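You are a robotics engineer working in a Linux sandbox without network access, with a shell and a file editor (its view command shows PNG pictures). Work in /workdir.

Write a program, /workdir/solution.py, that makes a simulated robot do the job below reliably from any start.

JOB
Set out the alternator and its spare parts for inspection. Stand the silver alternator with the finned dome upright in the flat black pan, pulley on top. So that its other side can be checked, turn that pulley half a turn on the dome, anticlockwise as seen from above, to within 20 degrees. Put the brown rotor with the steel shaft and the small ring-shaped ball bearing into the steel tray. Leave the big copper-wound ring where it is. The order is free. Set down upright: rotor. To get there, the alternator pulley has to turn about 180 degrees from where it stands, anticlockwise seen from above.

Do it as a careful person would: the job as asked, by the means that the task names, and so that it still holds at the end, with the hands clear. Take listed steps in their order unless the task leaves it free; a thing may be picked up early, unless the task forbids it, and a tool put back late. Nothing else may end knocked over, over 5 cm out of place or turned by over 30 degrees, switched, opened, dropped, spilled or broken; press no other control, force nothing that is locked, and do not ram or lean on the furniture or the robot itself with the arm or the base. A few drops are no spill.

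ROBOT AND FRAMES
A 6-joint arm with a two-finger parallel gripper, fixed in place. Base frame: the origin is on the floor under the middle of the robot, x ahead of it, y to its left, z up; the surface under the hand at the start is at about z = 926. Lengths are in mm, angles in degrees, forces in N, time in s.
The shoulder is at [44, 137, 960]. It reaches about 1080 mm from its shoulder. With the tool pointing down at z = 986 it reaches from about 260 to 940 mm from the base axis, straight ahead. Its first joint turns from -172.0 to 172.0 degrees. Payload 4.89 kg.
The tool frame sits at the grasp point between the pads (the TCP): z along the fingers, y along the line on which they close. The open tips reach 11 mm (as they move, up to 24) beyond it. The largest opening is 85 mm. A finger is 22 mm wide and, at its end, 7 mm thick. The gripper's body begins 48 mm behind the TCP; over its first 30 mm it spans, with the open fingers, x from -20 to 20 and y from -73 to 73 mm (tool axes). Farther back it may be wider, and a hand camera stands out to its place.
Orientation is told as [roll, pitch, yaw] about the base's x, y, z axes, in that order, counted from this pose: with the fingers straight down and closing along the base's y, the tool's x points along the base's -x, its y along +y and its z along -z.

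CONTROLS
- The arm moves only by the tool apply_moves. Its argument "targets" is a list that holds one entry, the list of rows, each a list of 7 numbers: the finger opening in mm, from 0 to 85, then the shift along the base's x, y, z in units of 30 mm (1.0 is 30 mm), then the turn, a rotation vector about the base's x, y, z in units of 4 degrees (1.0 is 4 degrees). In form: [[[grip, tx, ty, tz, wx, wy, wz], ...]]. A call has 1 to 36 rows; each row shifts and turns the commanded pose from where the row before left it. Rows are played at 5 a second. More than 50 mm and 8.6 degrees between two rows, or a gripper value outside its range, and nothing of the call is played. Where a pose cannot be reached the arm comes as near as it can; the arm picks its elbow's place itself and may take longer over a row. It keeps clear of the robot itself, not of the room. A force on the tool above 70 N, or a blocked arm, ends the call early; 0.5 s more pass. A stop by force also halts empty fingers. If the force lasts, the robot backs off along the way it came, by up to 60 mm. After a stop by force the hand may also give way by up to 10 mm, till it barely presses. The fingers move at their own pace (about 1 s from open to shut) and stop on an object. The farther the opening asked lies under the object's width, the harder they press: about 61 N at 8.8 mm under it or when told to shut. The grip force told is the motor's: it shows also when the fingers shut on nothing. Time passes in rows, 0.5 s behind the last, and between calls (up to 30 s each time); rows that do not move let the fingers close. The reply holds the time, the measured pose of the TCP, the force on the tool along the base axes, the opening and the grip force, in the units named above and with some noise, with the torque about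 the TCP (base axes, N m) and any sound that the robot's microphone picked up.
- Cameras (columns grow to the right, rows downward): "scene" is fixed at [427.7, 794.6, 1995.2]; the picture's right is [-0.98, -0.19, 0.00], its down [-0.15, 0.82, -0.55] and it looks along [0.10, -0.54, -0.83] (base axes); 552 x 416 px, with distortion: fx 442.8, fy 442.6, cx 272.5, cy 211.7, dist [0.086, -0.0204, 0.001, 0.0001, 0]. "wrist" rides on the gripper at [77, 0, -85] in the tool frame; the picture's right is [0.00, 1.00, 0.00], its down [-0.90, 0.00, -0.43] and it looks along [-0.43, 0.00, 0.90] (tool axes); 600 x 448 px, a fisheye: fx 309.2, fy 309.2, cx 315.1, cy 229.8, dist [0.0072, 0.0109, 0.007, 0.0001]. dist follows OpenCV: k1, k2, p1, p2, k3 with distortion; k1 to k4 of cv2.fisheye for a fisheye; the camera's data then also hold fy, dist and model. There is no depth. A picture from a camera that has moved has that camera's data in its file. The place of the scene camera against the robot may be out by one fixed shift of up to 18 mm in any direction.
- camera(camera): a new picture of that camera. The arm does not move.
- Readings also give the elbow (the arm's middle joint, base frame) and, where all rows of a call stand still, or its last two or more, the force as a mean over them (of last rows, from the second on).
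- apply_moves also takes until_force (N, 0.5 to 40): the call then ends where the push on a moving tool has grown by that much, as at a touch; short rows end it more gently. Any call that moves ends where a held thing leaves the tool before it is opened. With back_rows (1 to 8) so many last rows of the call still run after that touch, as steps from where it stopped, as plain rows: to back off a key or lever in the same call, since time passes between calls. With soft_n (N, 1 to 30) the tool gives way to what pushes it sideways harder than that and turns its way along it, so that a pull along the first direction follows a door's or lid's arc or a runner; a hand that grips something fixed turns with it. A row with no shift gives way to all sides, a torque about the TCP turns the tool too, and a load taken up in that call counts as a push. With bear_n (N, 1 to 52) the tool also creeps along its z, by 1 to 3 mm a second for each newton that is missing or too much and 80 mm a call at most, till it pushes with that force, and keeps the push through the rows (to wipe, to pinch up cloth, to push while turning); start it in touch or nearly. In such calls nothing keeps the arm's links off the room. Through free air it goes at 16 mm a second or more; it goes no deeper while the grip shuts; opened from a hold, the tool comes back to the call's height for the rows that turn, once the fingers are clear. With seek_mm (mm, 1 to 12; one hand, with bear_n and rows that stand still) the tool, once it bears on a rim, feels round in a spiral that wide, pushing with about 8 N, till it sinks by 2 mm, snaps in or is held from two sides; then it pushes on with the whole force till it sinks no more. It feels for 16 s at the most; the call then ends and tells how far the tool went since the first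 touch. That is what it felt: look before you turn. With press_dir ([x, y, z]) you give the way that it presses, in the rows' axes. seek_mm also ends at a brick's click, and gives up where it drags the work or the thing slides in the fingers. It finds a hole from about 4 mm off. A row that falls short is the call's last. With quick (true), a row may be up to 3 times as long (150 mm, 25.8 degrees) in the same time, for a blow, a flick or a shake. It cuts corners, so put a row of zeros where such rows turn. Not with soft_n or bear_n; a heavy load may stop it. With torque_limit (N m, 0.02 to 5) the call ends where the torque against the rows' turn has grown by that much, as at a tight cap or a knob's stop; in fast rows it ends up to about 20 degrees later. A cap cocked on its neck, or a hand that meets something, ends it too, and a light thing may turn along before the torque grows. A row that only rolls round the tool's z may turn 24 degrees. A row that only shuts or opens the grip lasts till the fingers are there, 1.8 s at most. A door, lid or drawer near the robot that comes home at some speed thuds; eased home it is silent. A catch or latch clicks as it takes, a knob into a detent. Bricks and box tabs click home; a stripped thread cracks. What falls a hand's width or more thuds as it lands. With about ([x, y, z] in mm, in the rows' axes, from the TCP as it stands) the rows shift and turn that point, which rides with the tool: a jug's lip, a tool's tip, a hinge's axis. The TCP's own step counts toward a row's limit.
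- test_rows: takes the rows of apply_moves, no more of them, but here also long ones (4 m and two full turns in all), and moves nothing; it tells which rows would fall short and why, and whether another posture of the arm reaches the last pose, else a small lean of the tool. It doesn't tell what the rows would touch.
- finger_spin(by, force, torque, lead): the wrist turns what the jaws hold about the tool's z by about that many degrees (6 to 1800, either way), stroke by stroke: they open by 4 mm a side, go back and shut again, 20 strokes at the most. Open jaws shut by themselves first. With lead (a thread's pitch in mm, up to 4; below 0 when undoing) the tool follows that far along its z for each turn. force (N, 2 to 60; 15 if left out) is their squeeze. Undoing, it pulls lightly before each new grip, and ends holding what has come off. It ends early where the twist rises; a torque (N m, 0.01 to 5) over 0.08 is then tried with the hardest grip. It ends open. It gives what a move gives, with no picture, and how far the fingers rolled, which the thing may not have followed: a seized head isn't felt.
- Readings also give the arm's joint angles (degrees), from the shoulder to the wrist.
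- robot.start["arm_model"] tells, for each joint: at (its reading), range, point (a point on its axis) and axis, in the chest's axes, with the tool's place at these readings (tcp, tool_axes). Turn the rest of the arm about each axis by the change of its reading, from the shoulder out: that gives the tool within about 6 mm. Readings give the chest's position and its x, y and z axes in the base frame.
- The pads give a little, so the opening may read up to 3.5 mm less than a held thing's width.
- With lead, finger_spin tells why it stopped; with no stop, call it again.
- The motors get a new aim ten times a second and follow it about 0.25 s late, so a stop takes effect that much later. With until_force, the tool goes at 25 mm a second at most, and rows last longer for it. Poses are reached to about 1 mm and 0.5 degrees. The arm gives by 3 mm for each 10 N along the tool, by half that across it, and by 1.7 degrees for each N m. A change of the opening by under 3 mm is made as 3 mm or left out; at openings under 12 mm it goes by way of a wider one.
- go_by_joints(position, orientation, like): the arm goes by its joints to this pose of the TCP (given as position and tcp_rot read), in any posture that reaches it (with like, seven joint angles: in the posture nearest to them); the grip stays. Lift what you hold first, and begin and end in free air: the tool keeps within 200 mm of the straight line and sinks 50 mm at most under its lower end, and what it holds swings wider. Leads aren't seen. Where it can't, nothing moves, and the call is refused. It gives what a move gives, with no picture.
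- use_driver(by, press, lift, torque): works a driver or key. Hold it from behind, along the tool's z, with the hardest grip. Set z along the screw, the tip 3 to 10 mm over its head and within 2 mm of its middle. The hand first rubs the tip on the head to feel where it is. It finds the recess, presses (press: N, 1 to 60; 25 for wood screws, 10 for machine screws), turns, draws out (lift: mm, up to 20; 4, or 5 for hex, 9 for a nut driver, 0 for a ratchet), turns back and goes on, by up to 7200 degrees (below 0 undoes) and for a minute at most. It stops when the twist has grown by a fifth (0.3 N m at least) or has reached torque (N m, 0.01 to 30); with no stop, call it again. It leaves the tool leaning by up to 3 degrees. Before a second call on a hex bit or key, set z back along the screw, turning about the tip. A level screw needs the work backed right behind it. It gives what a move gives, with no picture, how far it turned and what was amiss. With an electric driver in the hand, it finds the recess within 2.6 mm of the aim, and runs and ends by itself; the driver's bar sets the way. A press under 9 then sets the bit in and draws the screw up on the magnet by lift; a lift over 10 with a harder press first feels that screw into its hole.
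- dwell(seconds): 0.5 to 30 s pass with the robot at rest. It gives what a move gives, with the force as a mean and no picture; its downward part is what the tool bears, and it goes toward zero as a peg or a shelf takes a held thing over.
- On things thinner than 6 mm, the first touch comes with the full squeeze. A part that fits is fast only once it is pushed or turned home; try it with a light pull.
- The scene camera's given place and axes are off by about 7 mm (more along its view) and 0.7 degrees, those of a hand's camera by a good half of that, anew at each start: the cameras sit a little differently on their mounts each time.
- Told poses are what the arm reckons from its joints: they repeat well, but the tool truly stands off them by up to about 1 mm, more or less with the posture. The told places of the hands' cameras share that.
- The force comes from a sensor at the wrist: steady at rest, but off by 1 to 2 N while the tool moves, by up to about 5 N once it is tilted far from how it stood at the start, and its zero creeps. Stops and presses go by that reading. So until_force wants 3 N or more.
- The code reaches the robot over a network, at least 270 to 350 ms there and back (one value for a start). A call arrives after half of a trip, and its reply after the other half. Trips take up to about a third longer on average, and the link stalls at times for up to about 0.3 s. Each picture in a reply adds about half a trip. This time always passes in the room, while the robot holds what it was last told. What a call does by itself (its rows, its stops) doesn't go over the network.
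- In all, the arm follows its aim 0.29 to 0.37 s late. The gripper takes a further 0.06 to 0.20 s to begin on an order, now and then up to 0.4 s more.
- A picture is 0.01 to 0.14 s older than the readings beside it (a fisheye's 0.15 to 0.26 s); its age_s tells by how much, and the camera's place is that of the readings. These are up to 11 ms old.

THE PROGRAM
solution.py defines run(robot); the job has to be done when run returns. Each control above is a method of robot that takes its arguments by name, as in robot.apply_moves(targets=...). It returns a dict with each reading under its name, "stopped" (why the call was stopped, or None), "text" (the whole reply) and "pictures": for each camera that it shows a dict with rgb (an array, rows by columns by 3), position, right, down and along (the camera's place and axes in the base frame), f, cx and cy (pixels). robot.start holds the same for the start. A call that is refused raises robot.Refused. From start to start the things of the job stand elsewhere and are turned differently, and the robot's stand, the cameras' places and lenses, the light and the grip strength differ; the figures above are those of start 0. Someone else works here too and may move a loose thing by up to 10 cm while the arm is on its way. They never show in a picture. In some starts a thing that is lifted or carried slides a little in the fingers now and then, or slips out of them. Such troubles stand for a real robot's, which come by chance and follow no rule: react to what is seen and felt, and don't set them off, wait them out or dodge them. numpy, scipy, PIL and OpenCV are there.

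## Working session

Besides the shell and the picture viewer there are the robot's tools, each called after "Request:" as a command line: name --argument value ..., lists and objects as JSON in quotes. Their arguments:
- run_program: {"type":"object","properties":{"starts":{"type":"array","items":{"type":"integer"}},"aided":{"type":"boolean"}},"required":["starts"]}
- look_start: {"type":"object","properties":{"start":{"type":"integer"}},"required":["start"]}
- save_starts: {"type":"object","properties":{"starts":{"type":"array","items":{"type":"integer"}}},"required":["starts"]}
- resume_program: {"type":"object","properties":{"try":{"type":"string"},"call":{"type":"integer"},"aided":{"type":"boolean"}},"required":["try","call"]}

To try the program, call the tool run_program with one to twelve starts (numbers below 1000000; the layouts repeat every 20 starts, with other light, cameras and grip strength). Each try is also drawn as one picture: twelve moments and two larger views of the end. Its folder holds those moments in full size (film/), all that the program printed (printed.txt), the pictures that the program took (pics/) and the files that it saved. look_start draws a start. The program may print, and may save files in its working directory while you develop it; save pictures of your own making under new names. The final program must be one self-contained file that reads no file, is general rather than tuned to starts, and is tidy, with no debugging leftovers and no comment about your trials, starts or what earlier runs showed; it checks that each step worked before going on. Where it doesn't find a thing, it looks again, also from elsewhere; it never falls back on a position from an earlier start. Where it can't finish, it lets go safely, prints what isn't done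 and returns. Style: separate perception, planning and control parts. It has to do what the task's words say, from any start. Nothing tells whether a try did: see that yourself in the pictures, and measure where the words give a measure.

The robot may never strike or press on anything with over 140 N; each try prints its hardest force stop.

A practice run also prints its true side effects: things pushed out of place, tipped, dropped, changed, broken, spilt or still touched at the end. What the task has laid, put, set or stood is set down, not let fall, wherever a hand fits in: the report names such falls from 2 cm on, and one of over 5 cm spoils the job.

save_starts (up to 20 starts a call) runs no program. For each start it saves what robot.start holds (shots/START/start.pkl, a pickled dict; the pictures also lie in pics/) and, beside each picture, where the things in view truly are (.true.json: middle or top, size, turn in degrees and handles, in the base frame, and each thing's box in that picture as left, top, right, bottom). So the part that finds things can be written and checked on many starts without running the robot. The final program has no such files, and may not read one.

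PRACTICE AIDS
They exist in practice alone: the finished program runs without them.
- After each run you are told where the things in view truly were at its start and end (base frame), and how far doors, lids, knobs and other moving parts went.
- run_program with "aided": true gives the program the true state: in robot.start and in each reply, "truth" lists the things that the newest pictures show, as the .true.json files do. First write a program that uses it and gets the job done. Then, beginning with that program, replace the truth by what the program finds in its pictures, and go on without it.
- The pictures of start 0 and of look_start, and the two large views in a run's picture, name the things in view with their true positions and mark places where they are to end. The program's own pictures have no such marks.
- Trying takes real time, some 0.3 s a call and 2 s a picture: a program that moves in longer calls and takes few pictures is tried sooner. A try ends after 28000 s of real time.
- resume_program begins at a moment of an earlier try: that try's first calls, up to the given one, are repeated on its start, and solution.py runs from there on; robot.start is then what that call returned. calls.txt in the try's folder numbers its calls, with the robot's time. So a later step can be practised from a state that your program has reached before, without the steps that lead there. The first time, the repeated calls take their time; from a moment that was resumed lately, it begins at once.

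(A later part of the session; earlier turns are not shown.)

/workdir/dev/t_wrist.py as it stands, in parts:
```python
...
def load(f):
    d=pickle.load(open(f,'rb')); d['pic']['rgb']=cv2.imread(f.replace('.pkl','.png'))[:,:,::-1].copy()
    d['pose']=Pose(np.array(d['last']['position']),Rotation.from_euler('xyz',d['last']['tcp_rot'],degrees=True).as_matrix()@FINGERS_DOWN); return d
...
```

```bash
cd /workdir && awk '/>> transfer \(.alternator/{f=1} f' runs/011_start16/log.txt | grep -v -E "pulley|study|camera" | awk '/take_hold|transfer/{p=1} /PRINT/{print; p=0} p' | cut -c1-230 | head -130
```

```text
   >> transfer ('alternator', (Grasp(xy=array([ 559.6, -843.3]), heading=np.int64(-55), lean=np.int64(34)), np.float64(34.23437559858717)), None)
88 apply 5  t 204.8 [536.8, -811.4, 1137.3] [-0.2, 33.7, 125.0] F [1.5, 0.6, 0.6] T [0.0, 0.24, -0.11] w 85.3 0.0  
89 apply 3  t 206.4 [536.8, -811.3, 1137.5] [-0.2, 33.7, 124.9] F [1.67, 0.63, 0.95] T [0.0, 0.28, -0.13] w 85.3 0.0  
91 apply 15 {'until_force': 10} t 211.1 [559.2, -844.4, 1079.6] [0.2, 34.2, 125.2] F [0.6, 1.2, 0.5] T [-0.07, 0.13, -0.07] w 85.3 0.0  
92 apply 3  t 213.4 [559.2, -844.3, 1079.8] [0.2, 34.3, 125.2] F [0.61, 0.81, 2.05] T [-0.19, 0.05, -0.06] w 59.7 53.2  
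   >> take_hold ('alternator', Grasp(xy=array([ 560. , -843.6]), heading=np.int64(-55), lean=np.int64(34)))
93 apply 9  t 216.3 [560.5, -846.2, 1102.7] [-0.2, 33.1, 124.9] F [0.5, 0.3, -46.9] T [-0.08, 0.05, -0.05] w 59.1 52.2  
      TRUE alternator [559.0, -847.0, 1014.0, 101.0, 0, 0]
94 apply 3  t 217.9 [560.3, -845.9, 1103.2] [-0.2, 33.1, 124.9] F [0.43, 0.9, -45.12] T [-0.04, 0.12, -0.08] w 59.1 52.2  
95 apply 5  t 219.9 [561.9, -847.3, 1114.7] [-0.2, 33.2, 124.9] F [0.8, 0.9, -45.0] T [-0.06, 0.14, -0.08] w 59.1 52.8  
      TRUE alternator [561.0, -848.0, 1027.0, 101.0, 0, 0]
96 apply 24  t 225.7 [176.6, -626.3, 1147.3] [-0.6, 33.2, 124.3] F [0.8, 2.2, -43.4] T [0.08, 0.31, -0.14] w 58.1 46.6  
      TRUE alternator [178.0, -628.0, 1051.0, 102.0, 3, 0]
97 apply 3  t 228.2 [176.8, -626.9, 1149.4] [-0.6, 33.2, 124.2] F [0.61, 0.65, -44.2] T [-0.01, 0.25, -0.11] w 58.1 45.6  
      TRUE alternator [178.0, -629.0, 1053.0, 102.0, 3, 0]
   >> container_moved False
99 apply 28 {'until_force': 20} t 231.3 [176.3, -625.4, 1125.2] [-0.6, 33.1, 124.2] F [0.9, -0.6, -46.2] T [0.07, 0.26, -0.06] w 58.1 45.9 stopped in row 8: the force on the tool changed by as much as was asked; the commanded pose
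      TRUE alternator [178.0, -628.0, 1026.0, 102.0, 3, 0]
100 apply 6  t 233.5 [177.0, -626.1, 1148.6] [0.1, 34.3, 124.6] F [0.6, 0.8, -45.2] T [0.15, 0.23, -0.08] w 58.1 45.7  
      TRUE alternator [179.0, -631.0, 1049.0, 102.0, 4, 0]
101 apply 24  t 239.3 [561.5, -846.9, 1118.1] [0.2, 33.7, 125.2] F [0.5, 0.8, -43.7] T [0.13, 0.22, -0.06] w 58.1 46.9  
      TRUE alternator [563.0, -851.0, 1008.0, 103.0, 4, 0]
102 apply 3  t 240.8 [561.6, -847.1, 1117.3] [0.1, 33.6, 125.2] F [0.76, 0.88, -44.86] T [0.07, 0.27, -0.1] w 58.1 45.8  
PRINT Setback in standing the alternator in the pan: the alternator met something above the pan's floor.
   >> transfer ('alternator', (Grasp(xy=array([ 561.6, -844.4]), heading=np.int64(-55), lean=np.int64(34)), np.float64(34.47914057901607)), None)
112 apply 5  t 263.3 [539.3, -812.6, 1138.0] [-0.2, 33.8, 124.6] F [0.3, 1.0, -0.1] T [-0.09, 0.09, -0.06] w 85.3 0.1  
113 apply 3  t 264.8 [539.3, -812.5, 1138.0] [-0.2, 33.8, 124.6] F [0.59, 1.09, -0.24] T [-0.09, 0.09, -0.06] w 85.3 0.0  
115 apply 15 {'until_force': 10} t 269.5 [561.5, -844.2, 1079.2] [0.2, 34.2, 125.2] F [0.7, 1.4, -0.1] T [-0.14, 0.12, -0.09] w 85.3 0.0  
116 apply 3  t 271.9 [561.1, -844.4, 1079.4] [0.2, 34.3, 125.2] F [0.0, -0.52, 1.1] T [-0.2, 0.0, -0.08] w 58.1 54.1  
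   >> take_hold ('alternator', Grasp(xy=array([ 562. , -844.6]), heading=np.int64(-55), lean=np.int64(34)))
117 apply 9  t 275.1 [561.9, -844.0, 1112.5] [0.3, 34.1, 125.4] F [1.2, 1.5, 0.4] T [-0.1, 0.21, -0.14] w 0.0 5.0 stopped in row 9: the held thing left the tool; the commanded pose is now the measured one 
      TRUE alternator [565.0, -850.0, 992.0, 102.0, 0, 0]
118 apply 3  t 276.6 [561.9, -844.0, 1112.6] [0.3, 34.1, 125.4] F [1.0, 1.56, 0.37] T [-0.11, 0.18, -0.13] w 0.0 43.8  
PRINT Setback in standing the alternator in the pan: the alternator slipped out of the fingers.
   >> transfer ('alternator', (Grasp(xy=array([ 566.1, -847.2]), heading=np.int64(-55), lean=np.int64(34)), np.float64(36.13340182470543)), None)
127 apply 5  t 295.7 [544.0, -815.7, 1138.1] [0.4, 34.0, 125.2] F [0.1, 1.5, 0.3] T [-0.13, 0.07, -0.07] w 84.8 0.1  
128 apply 3  t 297.2 [543.9, -815.6, 1138.1] [0.4, 34.0, 125.2] F [0.39, 1.41, 0.35] T [-0.11, 0.1, -0.08] w 84.8 0.0  
130 apply 15 {'until_force': 10} t 301.9 [566.0, -847.0, 1079.3] [-0.1, 33.8, 124.8] F [0.3, 0.5, 0.3] T [-0.03, 0.09, -0.04] w 84.8 0.1  
131 apply 3  t 304.3 [565.4, -847.6, 1079.3] [-0.1, 33.8, 124.8] F [-2.33, 1.59, 0.62] T [0.12, 0.2, -0.06] w 58.1 53.5  
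   >> take_hold ('alternator', Grasp(xy=array([ 566.3, -847.5]), heading=np.int64(-55), lean=np.int64(34)))
132 apply 9  t 307.1 [567.0, -848.5, 1103.9] [-0.2, 32.7, 124.7] F [0.6, 1.1, -45.2] T [-0.12, 0.13, -0.09] w 58.1 53.8  
      TRUE alternator [567.0, -851.0, 1017.0, 101.0, 1, 0]
133 apply 3  t 308.6 [567.1, -848.9, 1103.4] [-0.3, 33.1, 124.7] F [0.48, 0.77, -44.85] T [0.03, 0.19, -0.08] w 58.1 53.9  
PRINT Setback in standing the alternator in the pan: there is no clear way for the alternator.
   >> transfer ('alternator', (Grasp(xy=array([ 567.4, -846.6]), heading=np.int64(-55), lean=np.int64(34)), np.float64(36.142533247088046)), None)
158 apply 5  t 359.1 [544.5, -814.0, 1138.5] [0.4, 34.0, 125.1] F [1.0, 1.4, 0.9] T [-0.07, 0.19, -0.11] w 85.3 0.0  
159 apply 3  t 360.7 [544.4, -814.0, 1138.4] [0.4, 34.0, 125.1] F [0.79, 1.15, 0.57] T [-0.06, 0.14, -0.09] w 85.3 0.0  
161 apply 15 {'until_force': 10} t 365.3 [567.1, -846.4, 1079.5] [-0.2, 33.8, 124.8] F [-0.2, 1.1, 0.9] T [-0.03, 0.07, -0.03] w 85.3 0.0  
162 apply 3  t 367.7 [566.5, -846.8, 1079.8] [-0.1, 33.7, 124.8] F [-1.71, 3.35, 0.33] T [-0.17, 0.08, -0.06] w 58.1 53.5  
   >> take_hold ('alternator', Grasp(xy=array([ 567.5, -846.8]), heading=np.int64(-55), lean=np.int64(34)))
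163 apply 9  t 370.9 [567.2, -846.8, 1115.1] [-0.1, 34.4, 124.9] F [0.4, 1.2, 0.8] T [-0.08, 0.1, -0.08] w 5.9 1.3 stopped in row 9: the held thing left the tool; the commanded pose is now the measured one 
      TRUE alternator [572.0, -855.0, 992.0, 98.0, 0, 0]
164 apply 3  t 372.5 [567.0, -846.9, 1115.2] [-0.1, 34.2, 124.9] F [0.55, 1.04, 0.4] T [-0.08, 0.11, -0.09] w 0.0 43.7  
PRINT Setback in standing the alternator in the pan: the alternator slipped out of the fingers.
   >> transfer ('alternator', (Grasp(xy=array([ 573. , -852.4]), heading=np.int64(-55), lean=np.int64(36)), np.float64(38.12976767843226)), None)
173 apply 5  t 391.9 [549.2, -818.6, 1136.9] [-0.2, 35.6, 124.7] F [0.2, 2.1, 1.2] T [-0.14, 0.13, -0.11] w 85.3 0.0  
174 apply 3  t 393.5 [549.2, -818.5, 1136.8] [-0.3, 35.6, 124.7] F [0.38, 1.89, 1.23] T [-0.11, 0.16, -0.1] w 85.3 0.0  
176 apply 15 {'until_force': 10} t 398.2 [572.8, -853.0, 1079.5] [0.3, 36.1, 125.5] F [0.2, 2.2, 1.1] T [-0.15, 0.11, -0.11] w 85.3 0.1  
177 apply 3  t 400.5 [572.5, -853.2, 1079.6] [0.3, 36.2, 125.5] F [-0.42, 0.6, 0.95] T [-0.01, 0.21, -0.11] w 58.9 53.3  
   >> take_hold ('alternator', Grasp(xy=array([ 573.4, -852.8]), heading=np.int64(-55), lean=np.int64(36)))
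178 apply 9  t 403.3 [573.9, -854.3, 1103.5] [-0.1, 34.9, 125.3] F [0.8, 1.2, -45.0] T [-0.02, 0.21, -0.08] w 58.9 52.3  
      TRUE alternator [573.0, -857.0, 1015.0, 98.0, 1, 0]
179 apply 3  t 404.9 [574.2, -854.5, 1103.4] [-0.1, 35.0, 125.3] F [0.3, 1.78, -45.13] T [-0.07, 0.11, -0.1] w 58.3 51.4  
PRINT Setback in standing the alternator in the pan: there is no clear way for the alternator.
   >> transfer ('alternator', (Grasp(xy=array([ 573.4, -852.3]), heading=np.int64(-55), lean=np.int64(36)), np.float64(38.1755072671788)), None)
189 apply 5  t 427.3 [549.3, -818.5, 1136.3] [-0.3, 35.9, 124.6] F [0.3, 1.9, 1.1] T [-0.11, 0.13, -0.11] w 84.8 0.0  
190 apply 3  t 428.9 [549.4, -818.4, 1136.0] [-0.4, 35.9, 124.6] F [0.36, 1.78, 1.21] T [-0.11, 0.12, -0.12] w 84.8 0.1  
192 apply 14 {'until_force': 10} t 433.3 [573.8, -851.9, 1080.4] [0.1, 36.4, 125.4] F [0.5, 1.2, 0.9] T [-0.05, 0.15, -0.08] w 84.8 0.1  
193 apply 3  t 435.7 [572.8, -852.4, 1080.7] [0.2, 36.4, 125.3] F [-0.28, -0.09, 0.95] T [0.13, 0.34, -0.12] w 58.3 53.6  
   >> take_hold ('alternator', Grasp(xy=array([ 573.8, -852.4]), heading=np.int64(-55), lean=np.int64(36)))
194 apply 9  t 438.6 [574.1, -853.1, 1103.5] [-0.2, 35.0, 125.0] F [1.2, 1.1, -45.9] T [-0.07, 0.23, -0.16] w 58.1 52.8  
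      TRUE alternator [574.0, -855.0, 1015.0, 97.0, 1, 0]
195 apply 3  t 440.1 [574.1, -852.9, 1104.0] [-0.2, 35.1, 125.1] F [0.84, 0.88, -44.16] T [0.1, 0.23, -0.08] w 58.1 53.6  
PRINT Setback in standing the alternator in the pan: there is no clear way for the alternator.
   >> transfer ('alternator', (Grasp(xy=array([ 573.6, -851.4]), heading=np.int64(-55), lean=np.int64(36)), np.float64(37.93411871729477)), None)
220 apply 5  t 490.6 [549.9, -817.6, 1136.7] [-0.3, 36.0, 124.7] F [1.2, 2.3, 1.2] T [-0.15, 0.23, -0.2] w 85.3 0.0  
221 apply 3  t 492.1 [549.9, -817.5, 1136.8] [-0.3, 36.0, 124.7] F [1.19, 2.2, 1.19] T [-0.1, 0.24, -0.18] w 85.3 0.1  
223 apply 15 {'until_force': 10} t 496.8 [574.4, -851.8, 1079.3] [0.3, 36.0, 125.5] F [1.0, 2.0, 0.5] T [-0.17, 0.17, -0.17] w 85.3 0.0  
224 apply 3  t 499.2 [573.5, -852.2, 1079.7] [0.3, 36.0, 125.5] F [0.88, 1.02, 0.54] T [0.08, 0.26, -0.12] w 58.1 53.5  
   >> take_hold ('alternator', Grasp(xy=array([ 573.9, -851.7]), heading=np.int64(-55), lean=np.int64(36)))
225 apply 9  t 502.0 [574.4, -852.9, 1106.6] [-0.1, 35.1, 125.2] F [0.7, 1.0, -42.0] T [0.01, 0.23, -0.12] w 58.1 53.0  
      TRUE alternator [574.0, -855.0, 1019.0, 95.0, 1, 0]
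226 apply 3  t 503.5 [575.0, -854.0, 1103.2] [-0.1, 35.0, 125.2] F [0.51, 1.38, -44.84] T [-0.08, 0.17, -0.12] w 58.1 52.9  
      TRUE alternator [575.0, -856.0, 1016.0, 95.0, 1, 0]
PRINT Setback in standing the alternator in the pan: there is no clear way for the alternator.
   >> transfer ('alternator', (Grasp(xy=array([ 574.2, -851. ]), heading=np.int64(-55), lean=np.int64(36)), np.float64(37.90834494127302)), None)
236 apply 5  t 526.1 [550.8, -817.8, 1137.2] [-0.2, 35.8, 124.6] F [1.1, 1.6, 1.0] T [-0.08, 0.21, -0.16] w 85.3 0.1  
237 apply 3  t 527.7 [550.9, -817.6, 1137.1] [-0.2, 35.8, 124.6] F [0.87, 1.84, 0.93] T [-0.11, 0.18, -0.15] w 85.3 0.0  
239 apply 15 {'until_force': 10} t 532.4 [573.0, -849.8, 1080.3] [0.2, 36.1, 125.3] F [0.6, 1.6, 1.6] T [-0.04, 0.19, -0.12] w 85.3 0.1  
240 apply 3  t 534.6 [572.7, -849.9, 1080.4] [0.3, 36.0, 125.3] F [-0.95, 3.88, 1.84] T [0.12, 0.36, -0.17] w 58.1 53.8  
   >> take_hold ('alternator', Grasp(xy=array([ 574.3, -851. ]), heading=np.int64(-55), lean=np.int64(36)))
241 apply 9  t 537.4 [573.5, -851.5, 1105.9] [0.1, 35.0, 125.2] F [0.7, 1.6, -41.9] T [0.02, 0.25, -0.14] w 58.1 53.2  
      TRUE alternator [574.0, -855.0, 1018.0, 95.0, 1, 0]
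242 apply 3  t 538.9 [574.2, -851.8, 1103.1] [0.0, 34.9, 125.1] F [0.23, 2.18, -44.45] T [-0.06, 0.13, -0.1] w 58.1 53.6  
      TRUE alternator [575.0, -855.0, 1015.0, 95.0, 1, 0]
243 apply 4  t 540.7 [575.7, -852.8, 1102.8] [-0.6, 35.1, 124.8] F [1.1, 1.1, -44.1] T [0.07, 0.31, -0.11] w 58.1 52.9  
      TRUE alternator [577.0, -856.0, 1015.0, 95.0, 1, 0]
244 apply 25  t 547.6 [177.0, -626.9, 1148.8] [-0.7, 35.6, 124.7] F [1.1, 2.0, -45.2] T [-0.05, 0.32, -0.19] w 58.1 54.0  
      TRUE alternator [180.0, -630.0, 1060.0, 95.0, 2, 0]
245 apply 3  t 549.2 [177.0, -626.9, 1148.8] [-0.7, 35.6, 124.7] F [1.07, 1.83, -44.95] T [0.03, 0.35, -0.17] w 58.1 53.6  
   >> container_moved False
247 apply 28 {'until_force': 20} t 554.9 [176.8, -626.1, 1084.8] [0.0, 36.0, 125.2] F [1.0, 1.1, -38.7] T [-0.17, 0.62, -0.18] w 58.1 53.2 stopped in row 20: the force on the tool changed by as much as was asked; the commanded pos
      TRUE alternator [178.0, -629.0, 996.0, 95.0, 0, 0]
248 apply 3  t 558.5 [176.6, -625.4, 1082.3] [0.0, 36.0, 124.7] F [0.64, 1.96, -2.71] T [-0.05, 0.24, -0.17] w 85.3 0.0  
      TRUE alternator [177.0, -628.0, 996.0, 97.0, 0, 0]
249 apply 7  t 560.9 [153.0, -593.0, 1139.3] [0.0, 36.0, 124.7] F [1.0, 1.3, 0.4] T [-0.08, 0.15, -0.13] w 85.3 0.0  
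250 apply 7  t 563.2 [146.6, -574.8, 1199.6] [-0.2, 10.1, 120.1] F [0.7, 1.2, -0.6] T [-0.15, 0.11, -0.03] w 85.3 0.0  
251 apply 3  t 564.8 [146.6, -574.9, 1199.6] [-0.2, 10.1, 120.1] F [0.64, 1.09, -0.62] T [-0.16, 0.11, -0.03] w 85.3 0.0  
253 apply 4  t 567.5 [147.4, -573.9, 1198.7] [-0.2, 10.1, 120.1] F [0.5, 0.6, -0.1] T [-0.07, 0.09, -0.02] w 85.3 0.1  
254 apply 3  t 569.1 [147.3, -573.9, 1198.7] [-0.2, 10.1, 120.1] F [0.52, 0.46, -0.23] T [-0.08, 0.05, -0.02] w 85.3 0.1  
256 apply 5  t 572.0 [179.0, -626.4, 1153.6] [0.1, 0.0, 124.9] F [0.2, 1.0, -0.4] T [-0.12, 0.03, 0.0] w 85.3 0.1  
257 apply 3  t 573.6 [178.8, -626.1, 1153.4] [0.1, 0.0, 124.9] F [0.07, 1.42, -0.23] T [-0.21, 0.02, 0.0] w 85.3 0.1  
259 apply 15 {'until_force': 10} t 578.2 [177.4, -627.7, 1083.1] [0.1, 0.0, 124.9] F [0.8, 1.2, 0.2] T [-0.17, 0.13, 0.01] w 85.3 0.1  
260 apply 3  t 580.4 [178.1, -627.5, 1083.2] [-0.1, 0.1, 124.9] F [2.4, 1.65, 1.14] T [0.3, -0.61, 0.02] w 58.1 32.3  
   >> take_hold ('alternator', Grasp(xy=array([ 178., -627.]), heading=np.float64(305.0), lean=0))
261 apply 31  t 587.6 [178.4, -628.5, 1082.5] [0.5, -0.4, -68.8] F [5.2, -3.7, 1.2] T [-0.07, -0.54, 0.0] w 58.1 32.2  
262 apply 3  t 590.4 [178.4, -628.5, 1082.4] [0.5, -0.4, -68.8] F [0.85, 0.78, 0.42] T [-0.09, 0.11, -0.01] w 85.3 0.0  
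263 apply 7  t 592.8 [177.0, -627.5, 1151.9] [0.2, -0.1, -68.8] F [0.0, 0.5, -0.1] T [-0.07, 0.0, 0.0] w 85.3 0.1  
264 apply 9  t 595.5 [229.9, -656.3, 1198.9] [-0.6, 10.1, -30.1] F [-0.1, 1.1, -0.2] T [-0.16, -0.02, -0.01] w 85.3 0.2  
265 apply 3  t 597.1 [229.9, -656.2, 1198.8] [-0.5, 10.1, -30.1] F [-0.12, 1.33, -0.14] T [-0.14, -0.01, -0.01] w 85.3 0.2  
267 apply 19  t 602.7 [651.9, -110.9, 1201.0] [0.1, 10.3, 19.9] F [1.0, 0.5, -0.6] T [-0.06, 0.16, -0.04] w 85.3 0.0  
268 apply 3  t 604.3 [651.9, -111.0, 1201.0] [0.2, 10.2, 19.8] F [1.34, 0.36, -0.75] T [-0.08, 0.2, -0.03] w 85.3 0.0  
270 apply 6  t 607.6 [707.1, -70.9, 1103.9] [0.0, 9.9, 20.3] F [1.5, 0.6, -0.8] T [-0.08, 0.23, -0.01] w 85.3 0.0  
271 apply 3  t 609.2 [707.3, -70.9, 1104.6] [0.0, 9.8, 20.3] F [1.56, 0.37, -0.47] T [-0.03, 0.17, -0.01] w 85.3 0.1  
273 apply 6  t 612.1 [639.8, -139.9, 1155.8] [-0.1, 10.3, 9.9] F [1.3, 1.0, -1.1] T [-0.14, 0.22, -0.01] w 85.3 0.0  
274 apply 3  t 613.7 [639.8, -139.9, 1155.8] [-0.1, 10.2, 10.0] F [1.28, 0.87, -1.13] T [-0.1, 0.2, -0.01] w 85.3 0.0  
276 apply 18  t 619.4 [235.6, -648.5, 1199.4] [0.2, 9.7, -19.9] F [0.9, 1.4, -0.9] T [-0.17, 0.16, 0.01] w 85.3 0.0  
277 apply 3  t 621.0 [236.0, -648.4, 1199.3] [0.2, 9.7, -19.8] F [1.12, 1.24, -0.85] T [-0.17, 0.17, 0.01] w 85.3 0.0  
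279 apply 6  t 624.0 [238.9, -626.6, 1290.6] [-0.1, 10.3, -0.3] F [1.1, 1.2, -0.6] T [-0.16, 0.19, 0.01] w 85.3 0.1  
280 apply 3  t 625.6 [238.9, -626.5, 1290.6] [-0.1, 10.3, -0.4] F [0.97, 0.91, -0.95] T [-0.16, 0.17, 0.02] w 85.3 0.1  
```

```bash
cd /workdir && for f in $(grep -l "left the tool\|slipped" runs/*/log.txt); do echo "== $f"; grep -n -B7 -A4 "left the tool" $f | grep -v pulley | cut -c1-200; done | head -150
```

```text
== runs/008_start3/log.txt
51-31 camera {'camera': 'wrist'}
52-32 apply 15 {'until_force': 10} t 71.4 [796.4, -495.6, 953.4] [0.0, 6.0, 130.0] F [0.1, -0.1, 0.0] T [0.04, 0.0, 0.02] w 66.0 0.1  
53-33 apply 3  t 73.6 [796.4, -495.5, 953.8] [0.0, 6.0, 130.0] F [-0.12, 0.07, 0.0] T [0.05, -0.01, 0.02] w 47.2 54.8  
54-34 apply 6  t 75.8 [796.4, -495.8, 963.4] [0.0, 6.0, 130.0] F [-0.3, 0.0, -2.1] T [0.01, -0.06, 0.01] w 47.2 54.5  
55-      TRUE ball bearing [798.0, -497.0, 945.0, -107.0, 0, 0]
56-35 apply 3  t 77.4 [796.4, -495.8, 963.4] [0.0, 6.0, 130.0] F [-0.07, 0.25, -1.82] T [-0.05, 0.01, 0.0] w 47.2 55.3  
57-   >> carry (Grasp(xy=array([ 413.6, -227.8]), heading=np.float64(-63.90625), lean=np.int64(6)), array([1008.8, 1008.8, 1008.8, 1008.8, 1008.8]))
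58:36 apply 18  t 82.1 [412.0, -226.5, 1009.6] [-0.3, 6.2, 116.1] F [0.1, 0.4, -0.1] T [-0.02, 0.0, -0.01] w 23.2 1.0 stopped in row 18: the held thing left the tool; the commanded pose is now the mea
59-      TRUE ball bearing [431.0, -231.0, 939.0, -120.0, 0, 0]
60-PRINT bearing: the bearing does not hang freely in the fingers.
61-37 apply 3  t 84.6 [412.1, -226.5, 1009.6] [-0.3, 6.1, 116.0] F [-0.02, 0.03, -0.12] T [0.02, 0.02, 0.0] w 66.0 0.1  
62-38 apply 7  t 87.0 [408.7, -220.7, 1079.4] [-0.3, 6.1, 116.0] F [-0.2, 0.5, -0.5] T [-0.06, -0.03, -0.01] w 66.0 0.2  
== runs/010_start1/log.txt
149-105 apply 14 {'until_force': 10} t 254.5 [459.8, -856.0, 1077.8] [-0.2, 27.1, 120.2] F [0.6, 1.5, -0.2] T [-0.23, 0.11, -0.07] w 85.1 0.1  
150-106 apply 3  t 256.9 [459.7, -855.9, 1078.0] [-0.2, 27.2, 120.2] F [0.58, 1.29, 0.04] T [-0.31, -0.02, -0.06] w 58.0 58.5  
151-   >> take_hold ('alternator', Grasp(xy=array([ 460.1, -856.5]), heading=np.int64(-60), lean=np.int64(27)))
152-107 apply 10  t 260.0 [461.1, -857.9, 1104.5] [-0.1, 26.3, 120.2] F [0.9, 0.9, -46.4] T [-0.15, 0.15, -0.07] w 58.0 57.7  
153-      TRUE alternator [462.0, -858.0, 1018.0, 166.0, 1, 0]
155-108 apply 3  t 261.6 [460.9, -857.5, 1105.7] [-0.1, 26.3, 120.2] F [0.94, 1.25, -45.25] T [-0.17, 0.15, -0.09] w 58.0 58.4  
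156:109 apply 22  t 263.4 [437.3, -824.8, 1124.4] [0.1, 27.1, 119.9] F [0.9, 1.3, -0.7] T [-0.21, 0.1, -0.09] w 5.2 1.1 stopped in row 4: the held thing left the tool; the commanded pose is now the me
157-      TRUE alternator [463.0, -859.0, 992.0, 166.0, 0, 0]
159-110 apply 3  t 265.0 [437.2, -824.6, 1124.5] [0.1, 27.1, 119.9] F [1.27, 1.29, -0.61] T [-0.24, 0.14, -0.11] w 0.0 45.5  
160-PRINT Setback in standing the alternator in the pan: the alternator slipped out of the fingers.
== runs/010_start12/log.txt
85-59 camera {'camera': 'wrist'}
86-60 apply 14 {'until_force': 10} t 138.5 [679.6, -270.1, 948.8] [0.1, -0.4, 104.8] F [-0.4, 0.7, -0.3] T [-0.12, -0.03, -0.01] w 66.5 0.1  
87-61 apply 3  t 140.7 [679.6, -270.1, 949.1] [0.1, -0.3, 104.8] F [-0.37, 0.44, -0.26] T [-0.06, 0.03, 0.0] w 47.9 47.1  
88-   >> take_hold ('bearing', Grasp(xy=array([ 679.1, -270.5]), heading=np.int64(-75), lean=np.int64(0)))
89-62 apply 5  t 142.7 [679.6, -270.1, 958.6] [0.1, -0.3, 104.8] F [-0.4, 0.1, -1.5] T [-0.03, -0.06, -0.02] w 47.9 47.4  
90-      TRUE ball bearing [680.0, -268.0, 942.0, 153.0, 0, 0]
91-63 apply 3  t 144.3 [679.7, -270.1, 958.6] [0.1, -0.3, 104.8] F [-0.44, 0.32, -1.37] T [-0.09, -0.08, -0.01] w 47.9 46.9  
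92:64 apply 9  t 147.4 [546.3, -193.8, 1004.9] [-0.2, 0.0, 89.9] F [-0.1, 1.0, 0.2] T [-0.13, 0.01, -0.01] w 17.5 1.0 stopped in row 9: the held thing left the tool; the commanded pose is now the meas
93-      TRUE ball bearing [561.0, -200.0, 937.0, -48.0, 180, 0]
94-65 apply 3  t 149.0 [546.6, -193.9, 1004.9] [-0.1, 0.0, 89.9] F [-0.1, 0.83, -0.05] T [-0.12, 0.0, -0.01] w 0.0 32.0  
95-PRINT Setback in putting the bearing into the tray: the bearing slipped out of the fingers.
96-66 apply 3  t 151.4 [546.6, -193.9, 1004.9] [-0.1, 0.0, 89.9] F [-0.08, 0.85, -0.04] T [-0.14, -0.03, 0.0] w 66.1 0.1  
== runs/011_start13/log.txt
63-43 camera {'camera': 'wrist'}
64-44 apply 14 {'until_force': 10} t 108.1 [627.2, -318.8, 957.3] [0.0, -0.2, 94.8] F [-0.5, 0.6, -0.7] T [-0.1, -0.07, 0.01] w 66.0 0.0  
65-45 apply 3  t 110.2 [627.4, -318.8, 957.4] [-0.1, 0.0, 95.2] F [-0.28, 0.69, -0.16] T [-0.11, -0.05, 0.01] w 47.6 50.5  
66-   >> take_hold ('bearing', Grasp(xy=array([ 627.2, -318.3]), heading=np.int64(-85), lean=np.int64(0)))
67-46 apply 5  t 112.1 [627.2, -318.5, 966.7] [-0.1, 0.0, 95.2] F [-0.3, 0.5, -2.0] T [-0.09, -0.04, 0.0] w 47.3 49.6  
68-      TRUE ball bearing [627.0, -318.0, 950.0, 132.0, 0, 0]
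69-47 apply 3  t 113.7 [627.2, -318.5, 966.7] [-0.1, 0.0, 95.2] F [-0.17, 0.56, -1.96] T [-0.11, -0.01, 0.0] w 47.3 49.9  
70:48 apply 7  t 116.0 [627.2, -318.6, 1012.6] [0.3, 0.3, 95.2] F [-0.6, 0.0, -0.4] T [0.0, -0.08, -0.02] w 23.1 1.1 stopped in row 7: the held thing left the tool; the commanded pose is now the measu
71-      TRUE ball bearing [629.0, -318.0, 941.0, 129.0, 0, 0]
72-49 apply 3  t 117.5 [627.2, -318.7, 1012.5] [0.3, 0.3, 95.2] F [-0.64, -0.24, -0.45] T [0.04, -0.06, -0.01] w 0.0 37.7  
73-PRINT Setback in putting the bearing into the tray: the bearing slipped out of the fingers.
74-50 apply 3  t 119.8 [627.2, -318.7, 1012.5] [0.3, 0.3, 95.2] F [-0.65, -0.24, -0.45] T [0.05, -0.1, -0.01] w 66.3 0.1  
== runs/011_start16/log.txt
175-   >> transfer ('alternator', (Grasp(xy=array([ 561.6, -844.4]), heading=np.int64(-55), lean=np.int64(34)), np.float64(34.47914057901607)), None)
176-112 apply 5  t 263.3 [539.3, -812.6, 1138.0] [-0.2, 33.8, 124.6] F [0.3, 1.0, -0.1] T [-0.09, 0.09, -0.06] w 85.3 0.1  
177-113 apply 3  t 264.8 [539.3, -812.5, 1138.0] [-0.2, 33.8, 124.6] F [0.59, 1.09, -0.24] T [-0.09, 0.09, -0.06] w 85.3 0.0  
178-114 camera {'camera': 'wrist'}
179-115 apply 15 {'until_force': 10} t 269.5 [561.5, -844.2, 1079.2] [0.2, 34.2, 125.2] F [0.7, 1.4, -0.1] T [-0.14, 0.12, -0.09] w 85.3 0.0  
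180-116 apply 3  t 271.9 [561.1, -844.4, 1079.4] [0.2, 34.3, 125.2] F [0.0, -0.52, 1.1] T [-0.2, 0.0, -0.08] w 58.1 54.1  
181-   >> take_hold ('alternator', Grasp(xy=array([ 562. , -844.6]), heading=np.int64(-55), lean=np.int64(34)))
182:117 apply 9  t 275.1 [561.9, -844.0, 1112.5] [0.3, 34.1, 125.4] F [1.2, 1.5, 0.4] T [-0.1, 0.21, -0.14] w 0.0 5.0 stopped in row 9: the held thing left the tool; the commanded pose is now the meas
183-      TRUE alternator [565.0, -850.0, 992.0, 102.0, 0, 0]
185-118 apply 3  t 276.6 [561.9, -844.0, 1112.6] [0.3, 34.1, 125.4] F [1.0, 1.56, 0.37] T [-0.11, 0.18, -0.13] w 0.0 43.8  
186-PRINT Setback in standing the alternator in the pan: the alternator slipped out of the fingers.
--
242-   >> transfer ('alternator', (Grasp(xy=array([ 567.4, -846.6]), heading=np.int64(-55), lean=np.int64(34)), np.float64(36.142533247088046)), None)
243-158 apply 5  t 359.1 [544.5, -814.0, 1138.5] [0.4, 34.0, 125.1] F [1.0, 1.4, 0.9] T [-0.07, 0.19, -0.11] w 85.3 0.0  
244-159 apply 3  t 360.7 [544.4, -814.0, 1138.4] [0.4, 34.0, 125.1] F [0.79, 1.15, 0.57] T [-0.06, 0.14, -0.09] w 85.3 0.0  
245-160 camera {'camera': 'wrist'}
246-161 apply 15 {'until_force': 10} t 365.3 [567.1, -846.4, 1079.5] [-0.2, 33.8, 124.8] F [-0.2, 1.1, 0.9] T [-0.03, 0.07, -0.03] w 85.3 0.0  
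247-162 apply 3  t 367.7 [566.5, -846.8, 1079.8] [-0.1, 33.7, 124.8] F [-1.71, 3.35, 0.33] T [-0.17, 0.08, -0.06] w 58.1 53.5  
248-   >> take_hold ('alternator', Grasp(xy=array([ 567.5, -846.8]), heading=np.int64(-55), lean=np.int64(34)))
249:163 apply 9  t 370.9 [567.2, -846.8, 1115.1] [-0.1, 34.4, 124.9] F [0.4, 1.2, 0.8] T [-0.08, 0.1, -0.08] w 5.9 1.3 stopped in row 9: the held thing left the tool; the commanded pose is now the mea
250-      TRUE alternator [572.0, -855.0, 992.0, 98.0, 0, 0]
252-164 apply 3  t 372.5 [567.0, -846.9, 1115.2] [-0.1, 34.2, 124.9] F [0.55, 1.04, 0.4] T [-0.08, 0.11, -0.09] w 0.0 43.7  
253-PRINT Setback in standing the alternator in the pan: the alternator slipped out of the fingers.
== runs/011_start8/log.txt
118-82 camera {'camera': 'wrist'}
119-83 apply 15 {'until_force': 10} t 229.4 [417.4, 133.4, 1008.9] [0.0, 9.9, 155.7] F [0.0, 0.1, 1.1] T [-0.01, 0.03, -0.01] w 80.5 0.0  
120-84 apply 3  t 231.8 [417.2, 133.0, 1009.1] [0.1, 10.0, 155.7] F [-0.04, 0.02, 1.39] T [-0.29, 0.14, 0.02] w 50.0 51.8  
121-   >> take_hold ('rotor', Grasp(xy=array([416.5, 133.2]), heading=np.float64(-24.375), lean=np.int64(10)))
122-85 apply 7  t 234.1 [416.7, 132.7, 1029.5] [0.1, 9.9, 155.7] F [0.5, 0.5, -16.8] T [-0.1, 0.04, -0.04] w 50.0 51.4  
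123-      TRUE alternator rotor [416.0, 133.0, 995.0, 66.0, 0, 0]
124-86 apply 3  t 235.7 [416.6, 132.7, 1029.4] [0.1, 9.9, 155.7] F [0.26, 0.5, -16.7] T [-0.1, 0.05, -0.03] w 50.0 52.0  
125:87 apply 7  t 237.6 [415.6, 132.8, 1066.1] [-0.5, 10.0, 155.7] F [0.2, 1.0, 0.6] T [-0.14, 0.02, -0.04] w 3.2 1.7 stopped in row 5: the held thing left the tool; the commanded pose is now the meas
126-      TRUE alternator rotor [417.0, 131.0, 975.0, 63.0, 0, 0]
127-88 apply 3  t 239.2 [415.7, 132.7, 1065.9] [-0.4, 9.9, 155.7] F [0.5, 0.83, 0.43] T [-0.13, 0.06, -0.05] w 0.0 42.7  
128-PRINT Setback in putting the rotor into the tray: the rotor slipped out of the fingers.
129-89 apply 3  t 241.8 [415.7, 132.8, 1065.9] [-0.5, 9.9, 155.7] F [0.49, 0.82, 0.47] T [-0.13, 0.04, -0.05] w 79.9 0.1  
```

View /workdir/runs/011_start14/film.png

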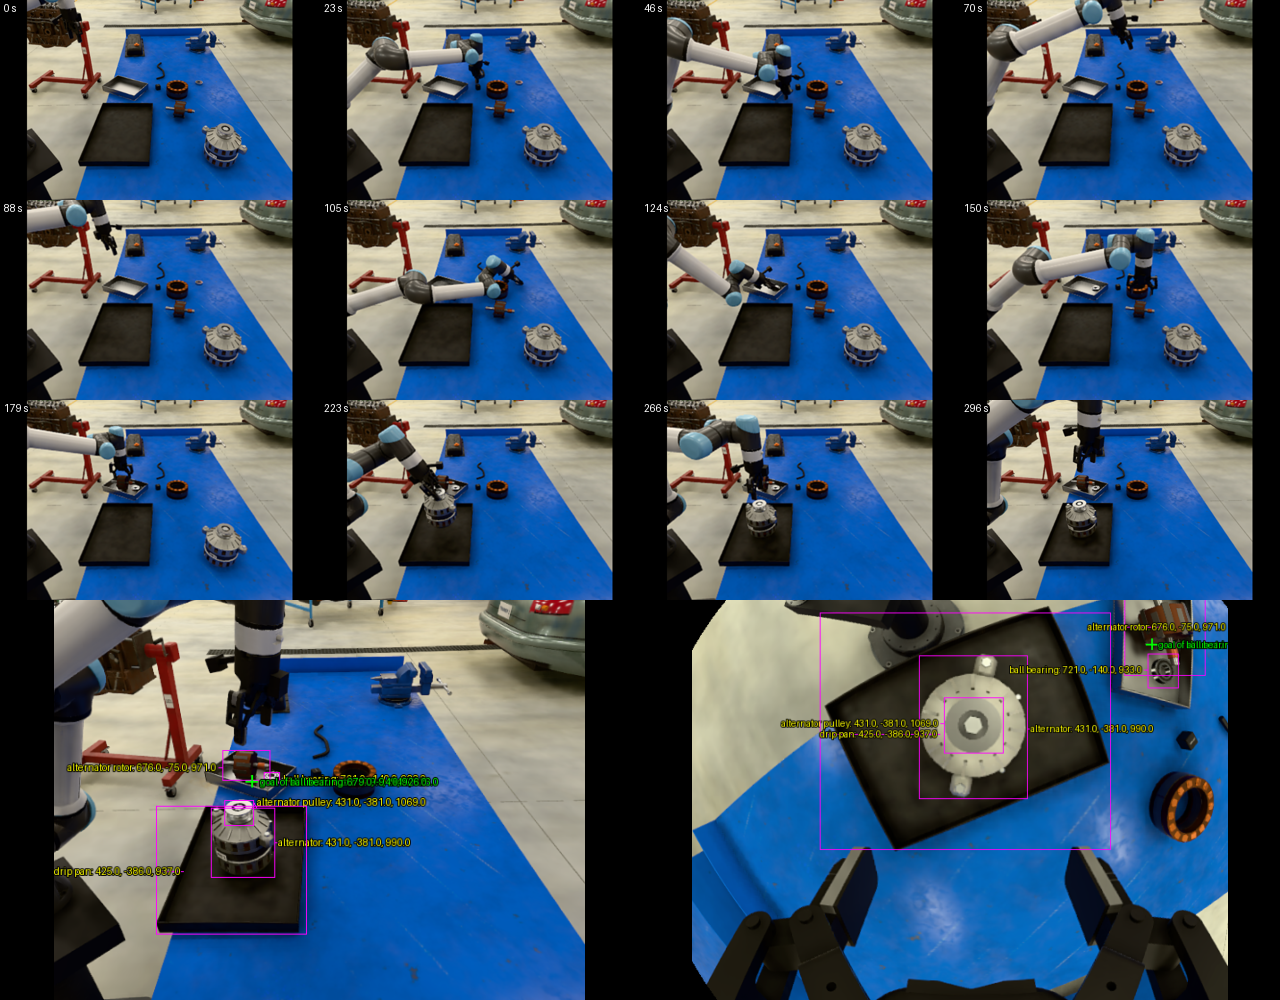

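```bash
cd /workdir; cat dev/t_plan.py; python -c "
import pickle,numpy as np
np.set_printoptions(precision=0,suppress=True,linewidth=220)
L=pickle.load(open('dev/layouts.pkl','rb'))
print(type(L))
for k in sorted(L): print(k,L[k])
" | cut -c1-420
```

```text
import sys; sys.path.insert(0,'/workdir/dev')
from lib import *
for s in range(20):
    d=pickle.load(open(f'shots/{s}/start.pkl','rb')); K=Kinematics(d); B=Bench(); P=Planner(K,B)
    T={t['name']:t for t in json.load(open(f'shots/{s}/pics/000_scene.true.json'))['things'][::-1]}
    pic=Picture(d['pictures']['scene']); B.height=T['alternator']['foot_top_z'][0]; B.corners=find_bench(pic,B.height,K.base[:2],1400)
    for n, m in NAMES.items():
        if m in T: t=T[m]; B.places[n] = Place(np.array(t.get('centre', t.get('top')))[:2], t['yaw'])
    if 'stator' not in B.places:
        a,b=(spot_candidates(pic,n,B,K.base[:2],1250)[0].place.xy for n in('stator','tray')); B.places['stator']=Place(a-b+B.places['tray'].xy,0)
    q=np.delete(d['joint angles'],2); out=[]; t0=time.time()
    for n in P.tray_order(q)+['alternator']:
        g,c=P.transfer(n,q)
        if g is None: out+=[n,'NONE']; continue
        dr,c2=P.drop(n,g)
        try: path=P.carry(n,g,dr); h=path.position[[0,20],2]-P.grasp_pose(n,g,B.height).position[2]
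        except Setback: h='NOCARRY'
        box=B.places[DESTINATION[n]]
        out+=['|',n[:3],'lean',g.lean,'c',round(c-c2),round(c2),turned(dr.xy-box.xy,-box.yaw).round(),h]
        B.places[n]=Place(dr.xy,dr.heading+90)
    st=P.pulley_stroke(180,q)
    print(s,*out,'| st',st.lean,np.ptp(st.heading),round(time.time()-t0,1))
<class 'dict'>
0 {'alternator': {'name': 'alternator', 'centre': [390.0, 358.0, 990.0], 'size': [182.0, 134.0, 128.0], 'yaw': -170.0, 'tilt': 0, 'foot_top_z': [926.0, 1054.0]}, 'drip pan': {'name': 'drip pan', 'top': [912.0, 382.0, 930.0], 'size': [388.0, 268.0], 'yaw': 76.0}, 'alternator pulley': {'name': 'alternator pulley', 'centre': [390.0, 358.0, 1069.0], 'moves': 'turns', 'axis': [0.0, 0.0, 1.0], 'pivot': [390.0, 358.0, 1065.
1 {'alternator': {'name': 'alternator', 'centre': [461.0, -856.0, 992.0], 'size': [182.0, 134.0, 128.0], 'yaw': 166.0, 'tilt': 0, 'foot_top_z': [928.0, 1056.0]}, 'drip pan': {'name': 'drip pan', 'top': [228.0, -535.0, 932.0], 'size': [388.0, 268.0], 'yaw': -140.0}, 'alternator pulley': {'name': 'alternator pulley', 'centre': [461.0, -856.0, 1071.0], 'moves': 'turns', 'axis': [0.0, 0.0, 1.0], 'pivot': [461.0, -856.0, 
2 {'alternator': {'name': 'alternator', 'centre': [417.0, 383.0, 991.0], 'size': [182.0, 134.0, 128.0], 'yaw': 21.0, 'tilt': 0, 'foot_top_z': [927.0, 1055.0]}, 'drip pan': {'name': 'drip pan', 'top': [887.0, 227.0, 931.0], 'size': [388.0, 268.0], 'yaw': -177.0}, 'alternator pulley': {'name': 'alternator pulley', 'centre': [417.0, 383.0, 1071.0], 'moves': 'turns', 'axis': [0.0, 0.0, 1.0], 'pivot': [417.0, 383.0, 1067.
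3 {'alternator': {'name': 'alternator', 'centre': [399.0, -810.0, 992.0], 'size': [182.0, 134.0, 128.0], 'yaw': 127.0, 'tilt': 0, 'foot_top_z': [928.0, 1056.0]}, 'drip pan': {'name': 'drip pan', 'top': [39.0, -664.0, 932.0], 'size': [388.0, 268.0], 'yaw': 35.0}, 'alternator pulley': {'name': 'alternator pulley', 'centre': [399.0, -810.0, 1072.0], 'moves': 'turns', 'axis': [0.0, 0.0, 1.0], 'pivot': [399.0, -810.0, 106
4 {'alternator': {'name': 'alternator', 'centre': [446.0, -912.0, 1003.0], 'size': [182.0, 134.0, 128.0], 'yaw': -53.0, 'tilt': 0, 'foot_top_z': [939.0, 1067.0]}, 'drip pan': {'name': 'drip pan', 'top': [115.0, -657.0, 943.0], 'size': [388.0, 268.0], 'yaw': -146.0}, 'alternator pulley': {'name': 'alternator pulley', 'centre': [446.0, -912.0, 1082.0], 'moves': 'turns', 'axis': [0.0, 0.0, 1.0], 'pivot': [446.0, -912.0,
5 {'alternator': {'name': 'alternator', 'centre': [441.0, 318.0, 991.0], 'size': [182.0, 134.0, 128.0], 'yaw': -171.0, 'tilt': 0, 'foot_top_z': [927.0, 1055.0]}, 'drip pan': {'name': 'drip pan', 'top': [924.0, 133.0, 931.0], 'size': [388.0, 268.0], 'yaw': 156.0}, 'alternator pulley': {'name': 'alternator pulley', 'centre': [441.0, 318.0, 1071.0], 'moves': 'turns', 'axis': [0.0, 0.0, 1.0], 'pivot': [441.0, 318.0, 1067
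6 {'alternator': {'name': 'alternator', 'centre': [510.0, -862.0, 988.0], 'size': [182.0, 134.0, 128.0], 'yaw': -22.0, 'tilt': 0, 'foot_top_z': [924.0, 1052.0]}, 'drip pan': {'name': 'drip pan', 'top': [355.0, -461.0, 928.0], 'size': [388.0, 268.0], 'yaw': 44.0}, 'alternator pulley': {'name': 'alternator pulley', 'centre': [510.0, -862.0, 1067.0], 'moves': 'turns', 'axis': [0.0, 0.0, 1.0], 'pivot': [510.0, -862.0, 10
7 {'alternator': {'name': 'alternator', 'centre': [665.0, -675.0, 990.0], 'size': [182.0, 134.0, 128.0], 'yaw': -96.0, 'tilt': 0, 'foot_top_z': [926.0, 1054.0]}, 'drip pan': {'name': 'drip pan', 'top': [361.0, -352.0, 930.0], 'size': [388.0, 268.0], 'yaw': -118.0}, 'alternator pulley': {'name': 'alternator pulley', 'centre': [665.0, -675.0, 1069.0], 'moves': 'turns', 'axis': [0.0, 0.0, 1.0], 'pivot': [665.0, -675.0, 
10 {'alternator': {'name': 'alternator', 'centre': [931.0, -578.0, 987.0], 'size': [182.0, 134.0, 128.0], 'yaw': 31.0, 'tilt': 0, 'foot_top_z': [923.0, 1051.0]}, 'drip pan': {'name': 'drip pan', 'top': [572.0, -473.0, 927.0], 'size': [388.0, 268.0], 'yaw': -178.0}, 'alternator pulley': {'name': 'alternator pulley', 'centre': [931.0, -578.0, 1067.0], 'moves': 'turns', 'axis': [0.0, 0.0, 1.0], 'pivot': [931.0, -578.0, 
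12 {'alternator': {'name': 'alternator', 'centre': [684.0, -838.0, 990.0], 'size': [182.0, 134.0, 128.0], 'yaw': 142.0, 'tilt': 0, 'foot_top_z': [926.0, 1054.0]}, 'drip pan': {'name': 'drip pan', 'top': [381.0, -464.0, 930.0], 'size': [388.0, 268.0], 'yaw': -130.0}, 'alternator pulley': {'name': 'alternator pulley', 'centre': [684.0, -838.0, 1069.0], 'moves': 'turns', 'axis': [0.0, 0.0, 1.0], 'pivot': [684.0, -838.0,
14 {'alternator': {'name': 'alternator', 'centre': [612.0, -799.0, 986.0], 'size': [182.0, 134.0, 128.0], 'yaw': -88.0, 'tilt': 0, 'foot_top_z': [922.0, 1050.0]}, 'drip pan': {'name': 'drip pan', 'top': [425.0, -386.0, 926.0], 'size': [388.0, 268.0], 'yaw': -137.0}, 'alternator pulley': {'name': 'alternator pulley', 'centre': [612.0, -799.0, 1065.0], 'moves': 'turns', 'axis': [0.0, 0.0, 1.0], 'pivot': [612.0, -799.0,
17 {'alternator': {'name': 'alternator', 'centre': [345.0, -871.0, 985.0], 'size': [182.0, 134.0, 128.0], 'yaw': 36.0, 'tilt': 0, 'foot_top_z': [921.0, 1049.0]}, 'drip pan': {'name': 'drip pan', 'top': [97.0, -631.0, 925.0], 'size': [388.0, 268.0], 'yaw': -143.0}, 'alternator pulley': {'name': 'alternator pulley', 'centre': [345.0, -871.0, 1064.0], 'moves': 'turns', 'axis': [0.0, 0.0, 1.0], 'pivot': [345.0, -871.0, 1
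19 {'alternator': {'name': 'alternator', 'centre': [586.0, -852.0, 993.0], 'size': [182.0, 134.0, 128.0], 'yaw': -13.0, 'tilt': 0, 'foot_top_z': [929.0, 1057.0]}, 'drip pan': {'name': 'drip pan', 'top': [300.0, -515.0, 933.0], 'size': [388.0, 268.0], 'yaw': -125.0}, 'alternator pulley': {'name': 'alternator pulley', 'centre': [586.0, -852.0, 1072.0], 'moves': 'turns', 'axis': [0.0, 0.0, 1.0], 'pivot': [586.0, -852.0,
```

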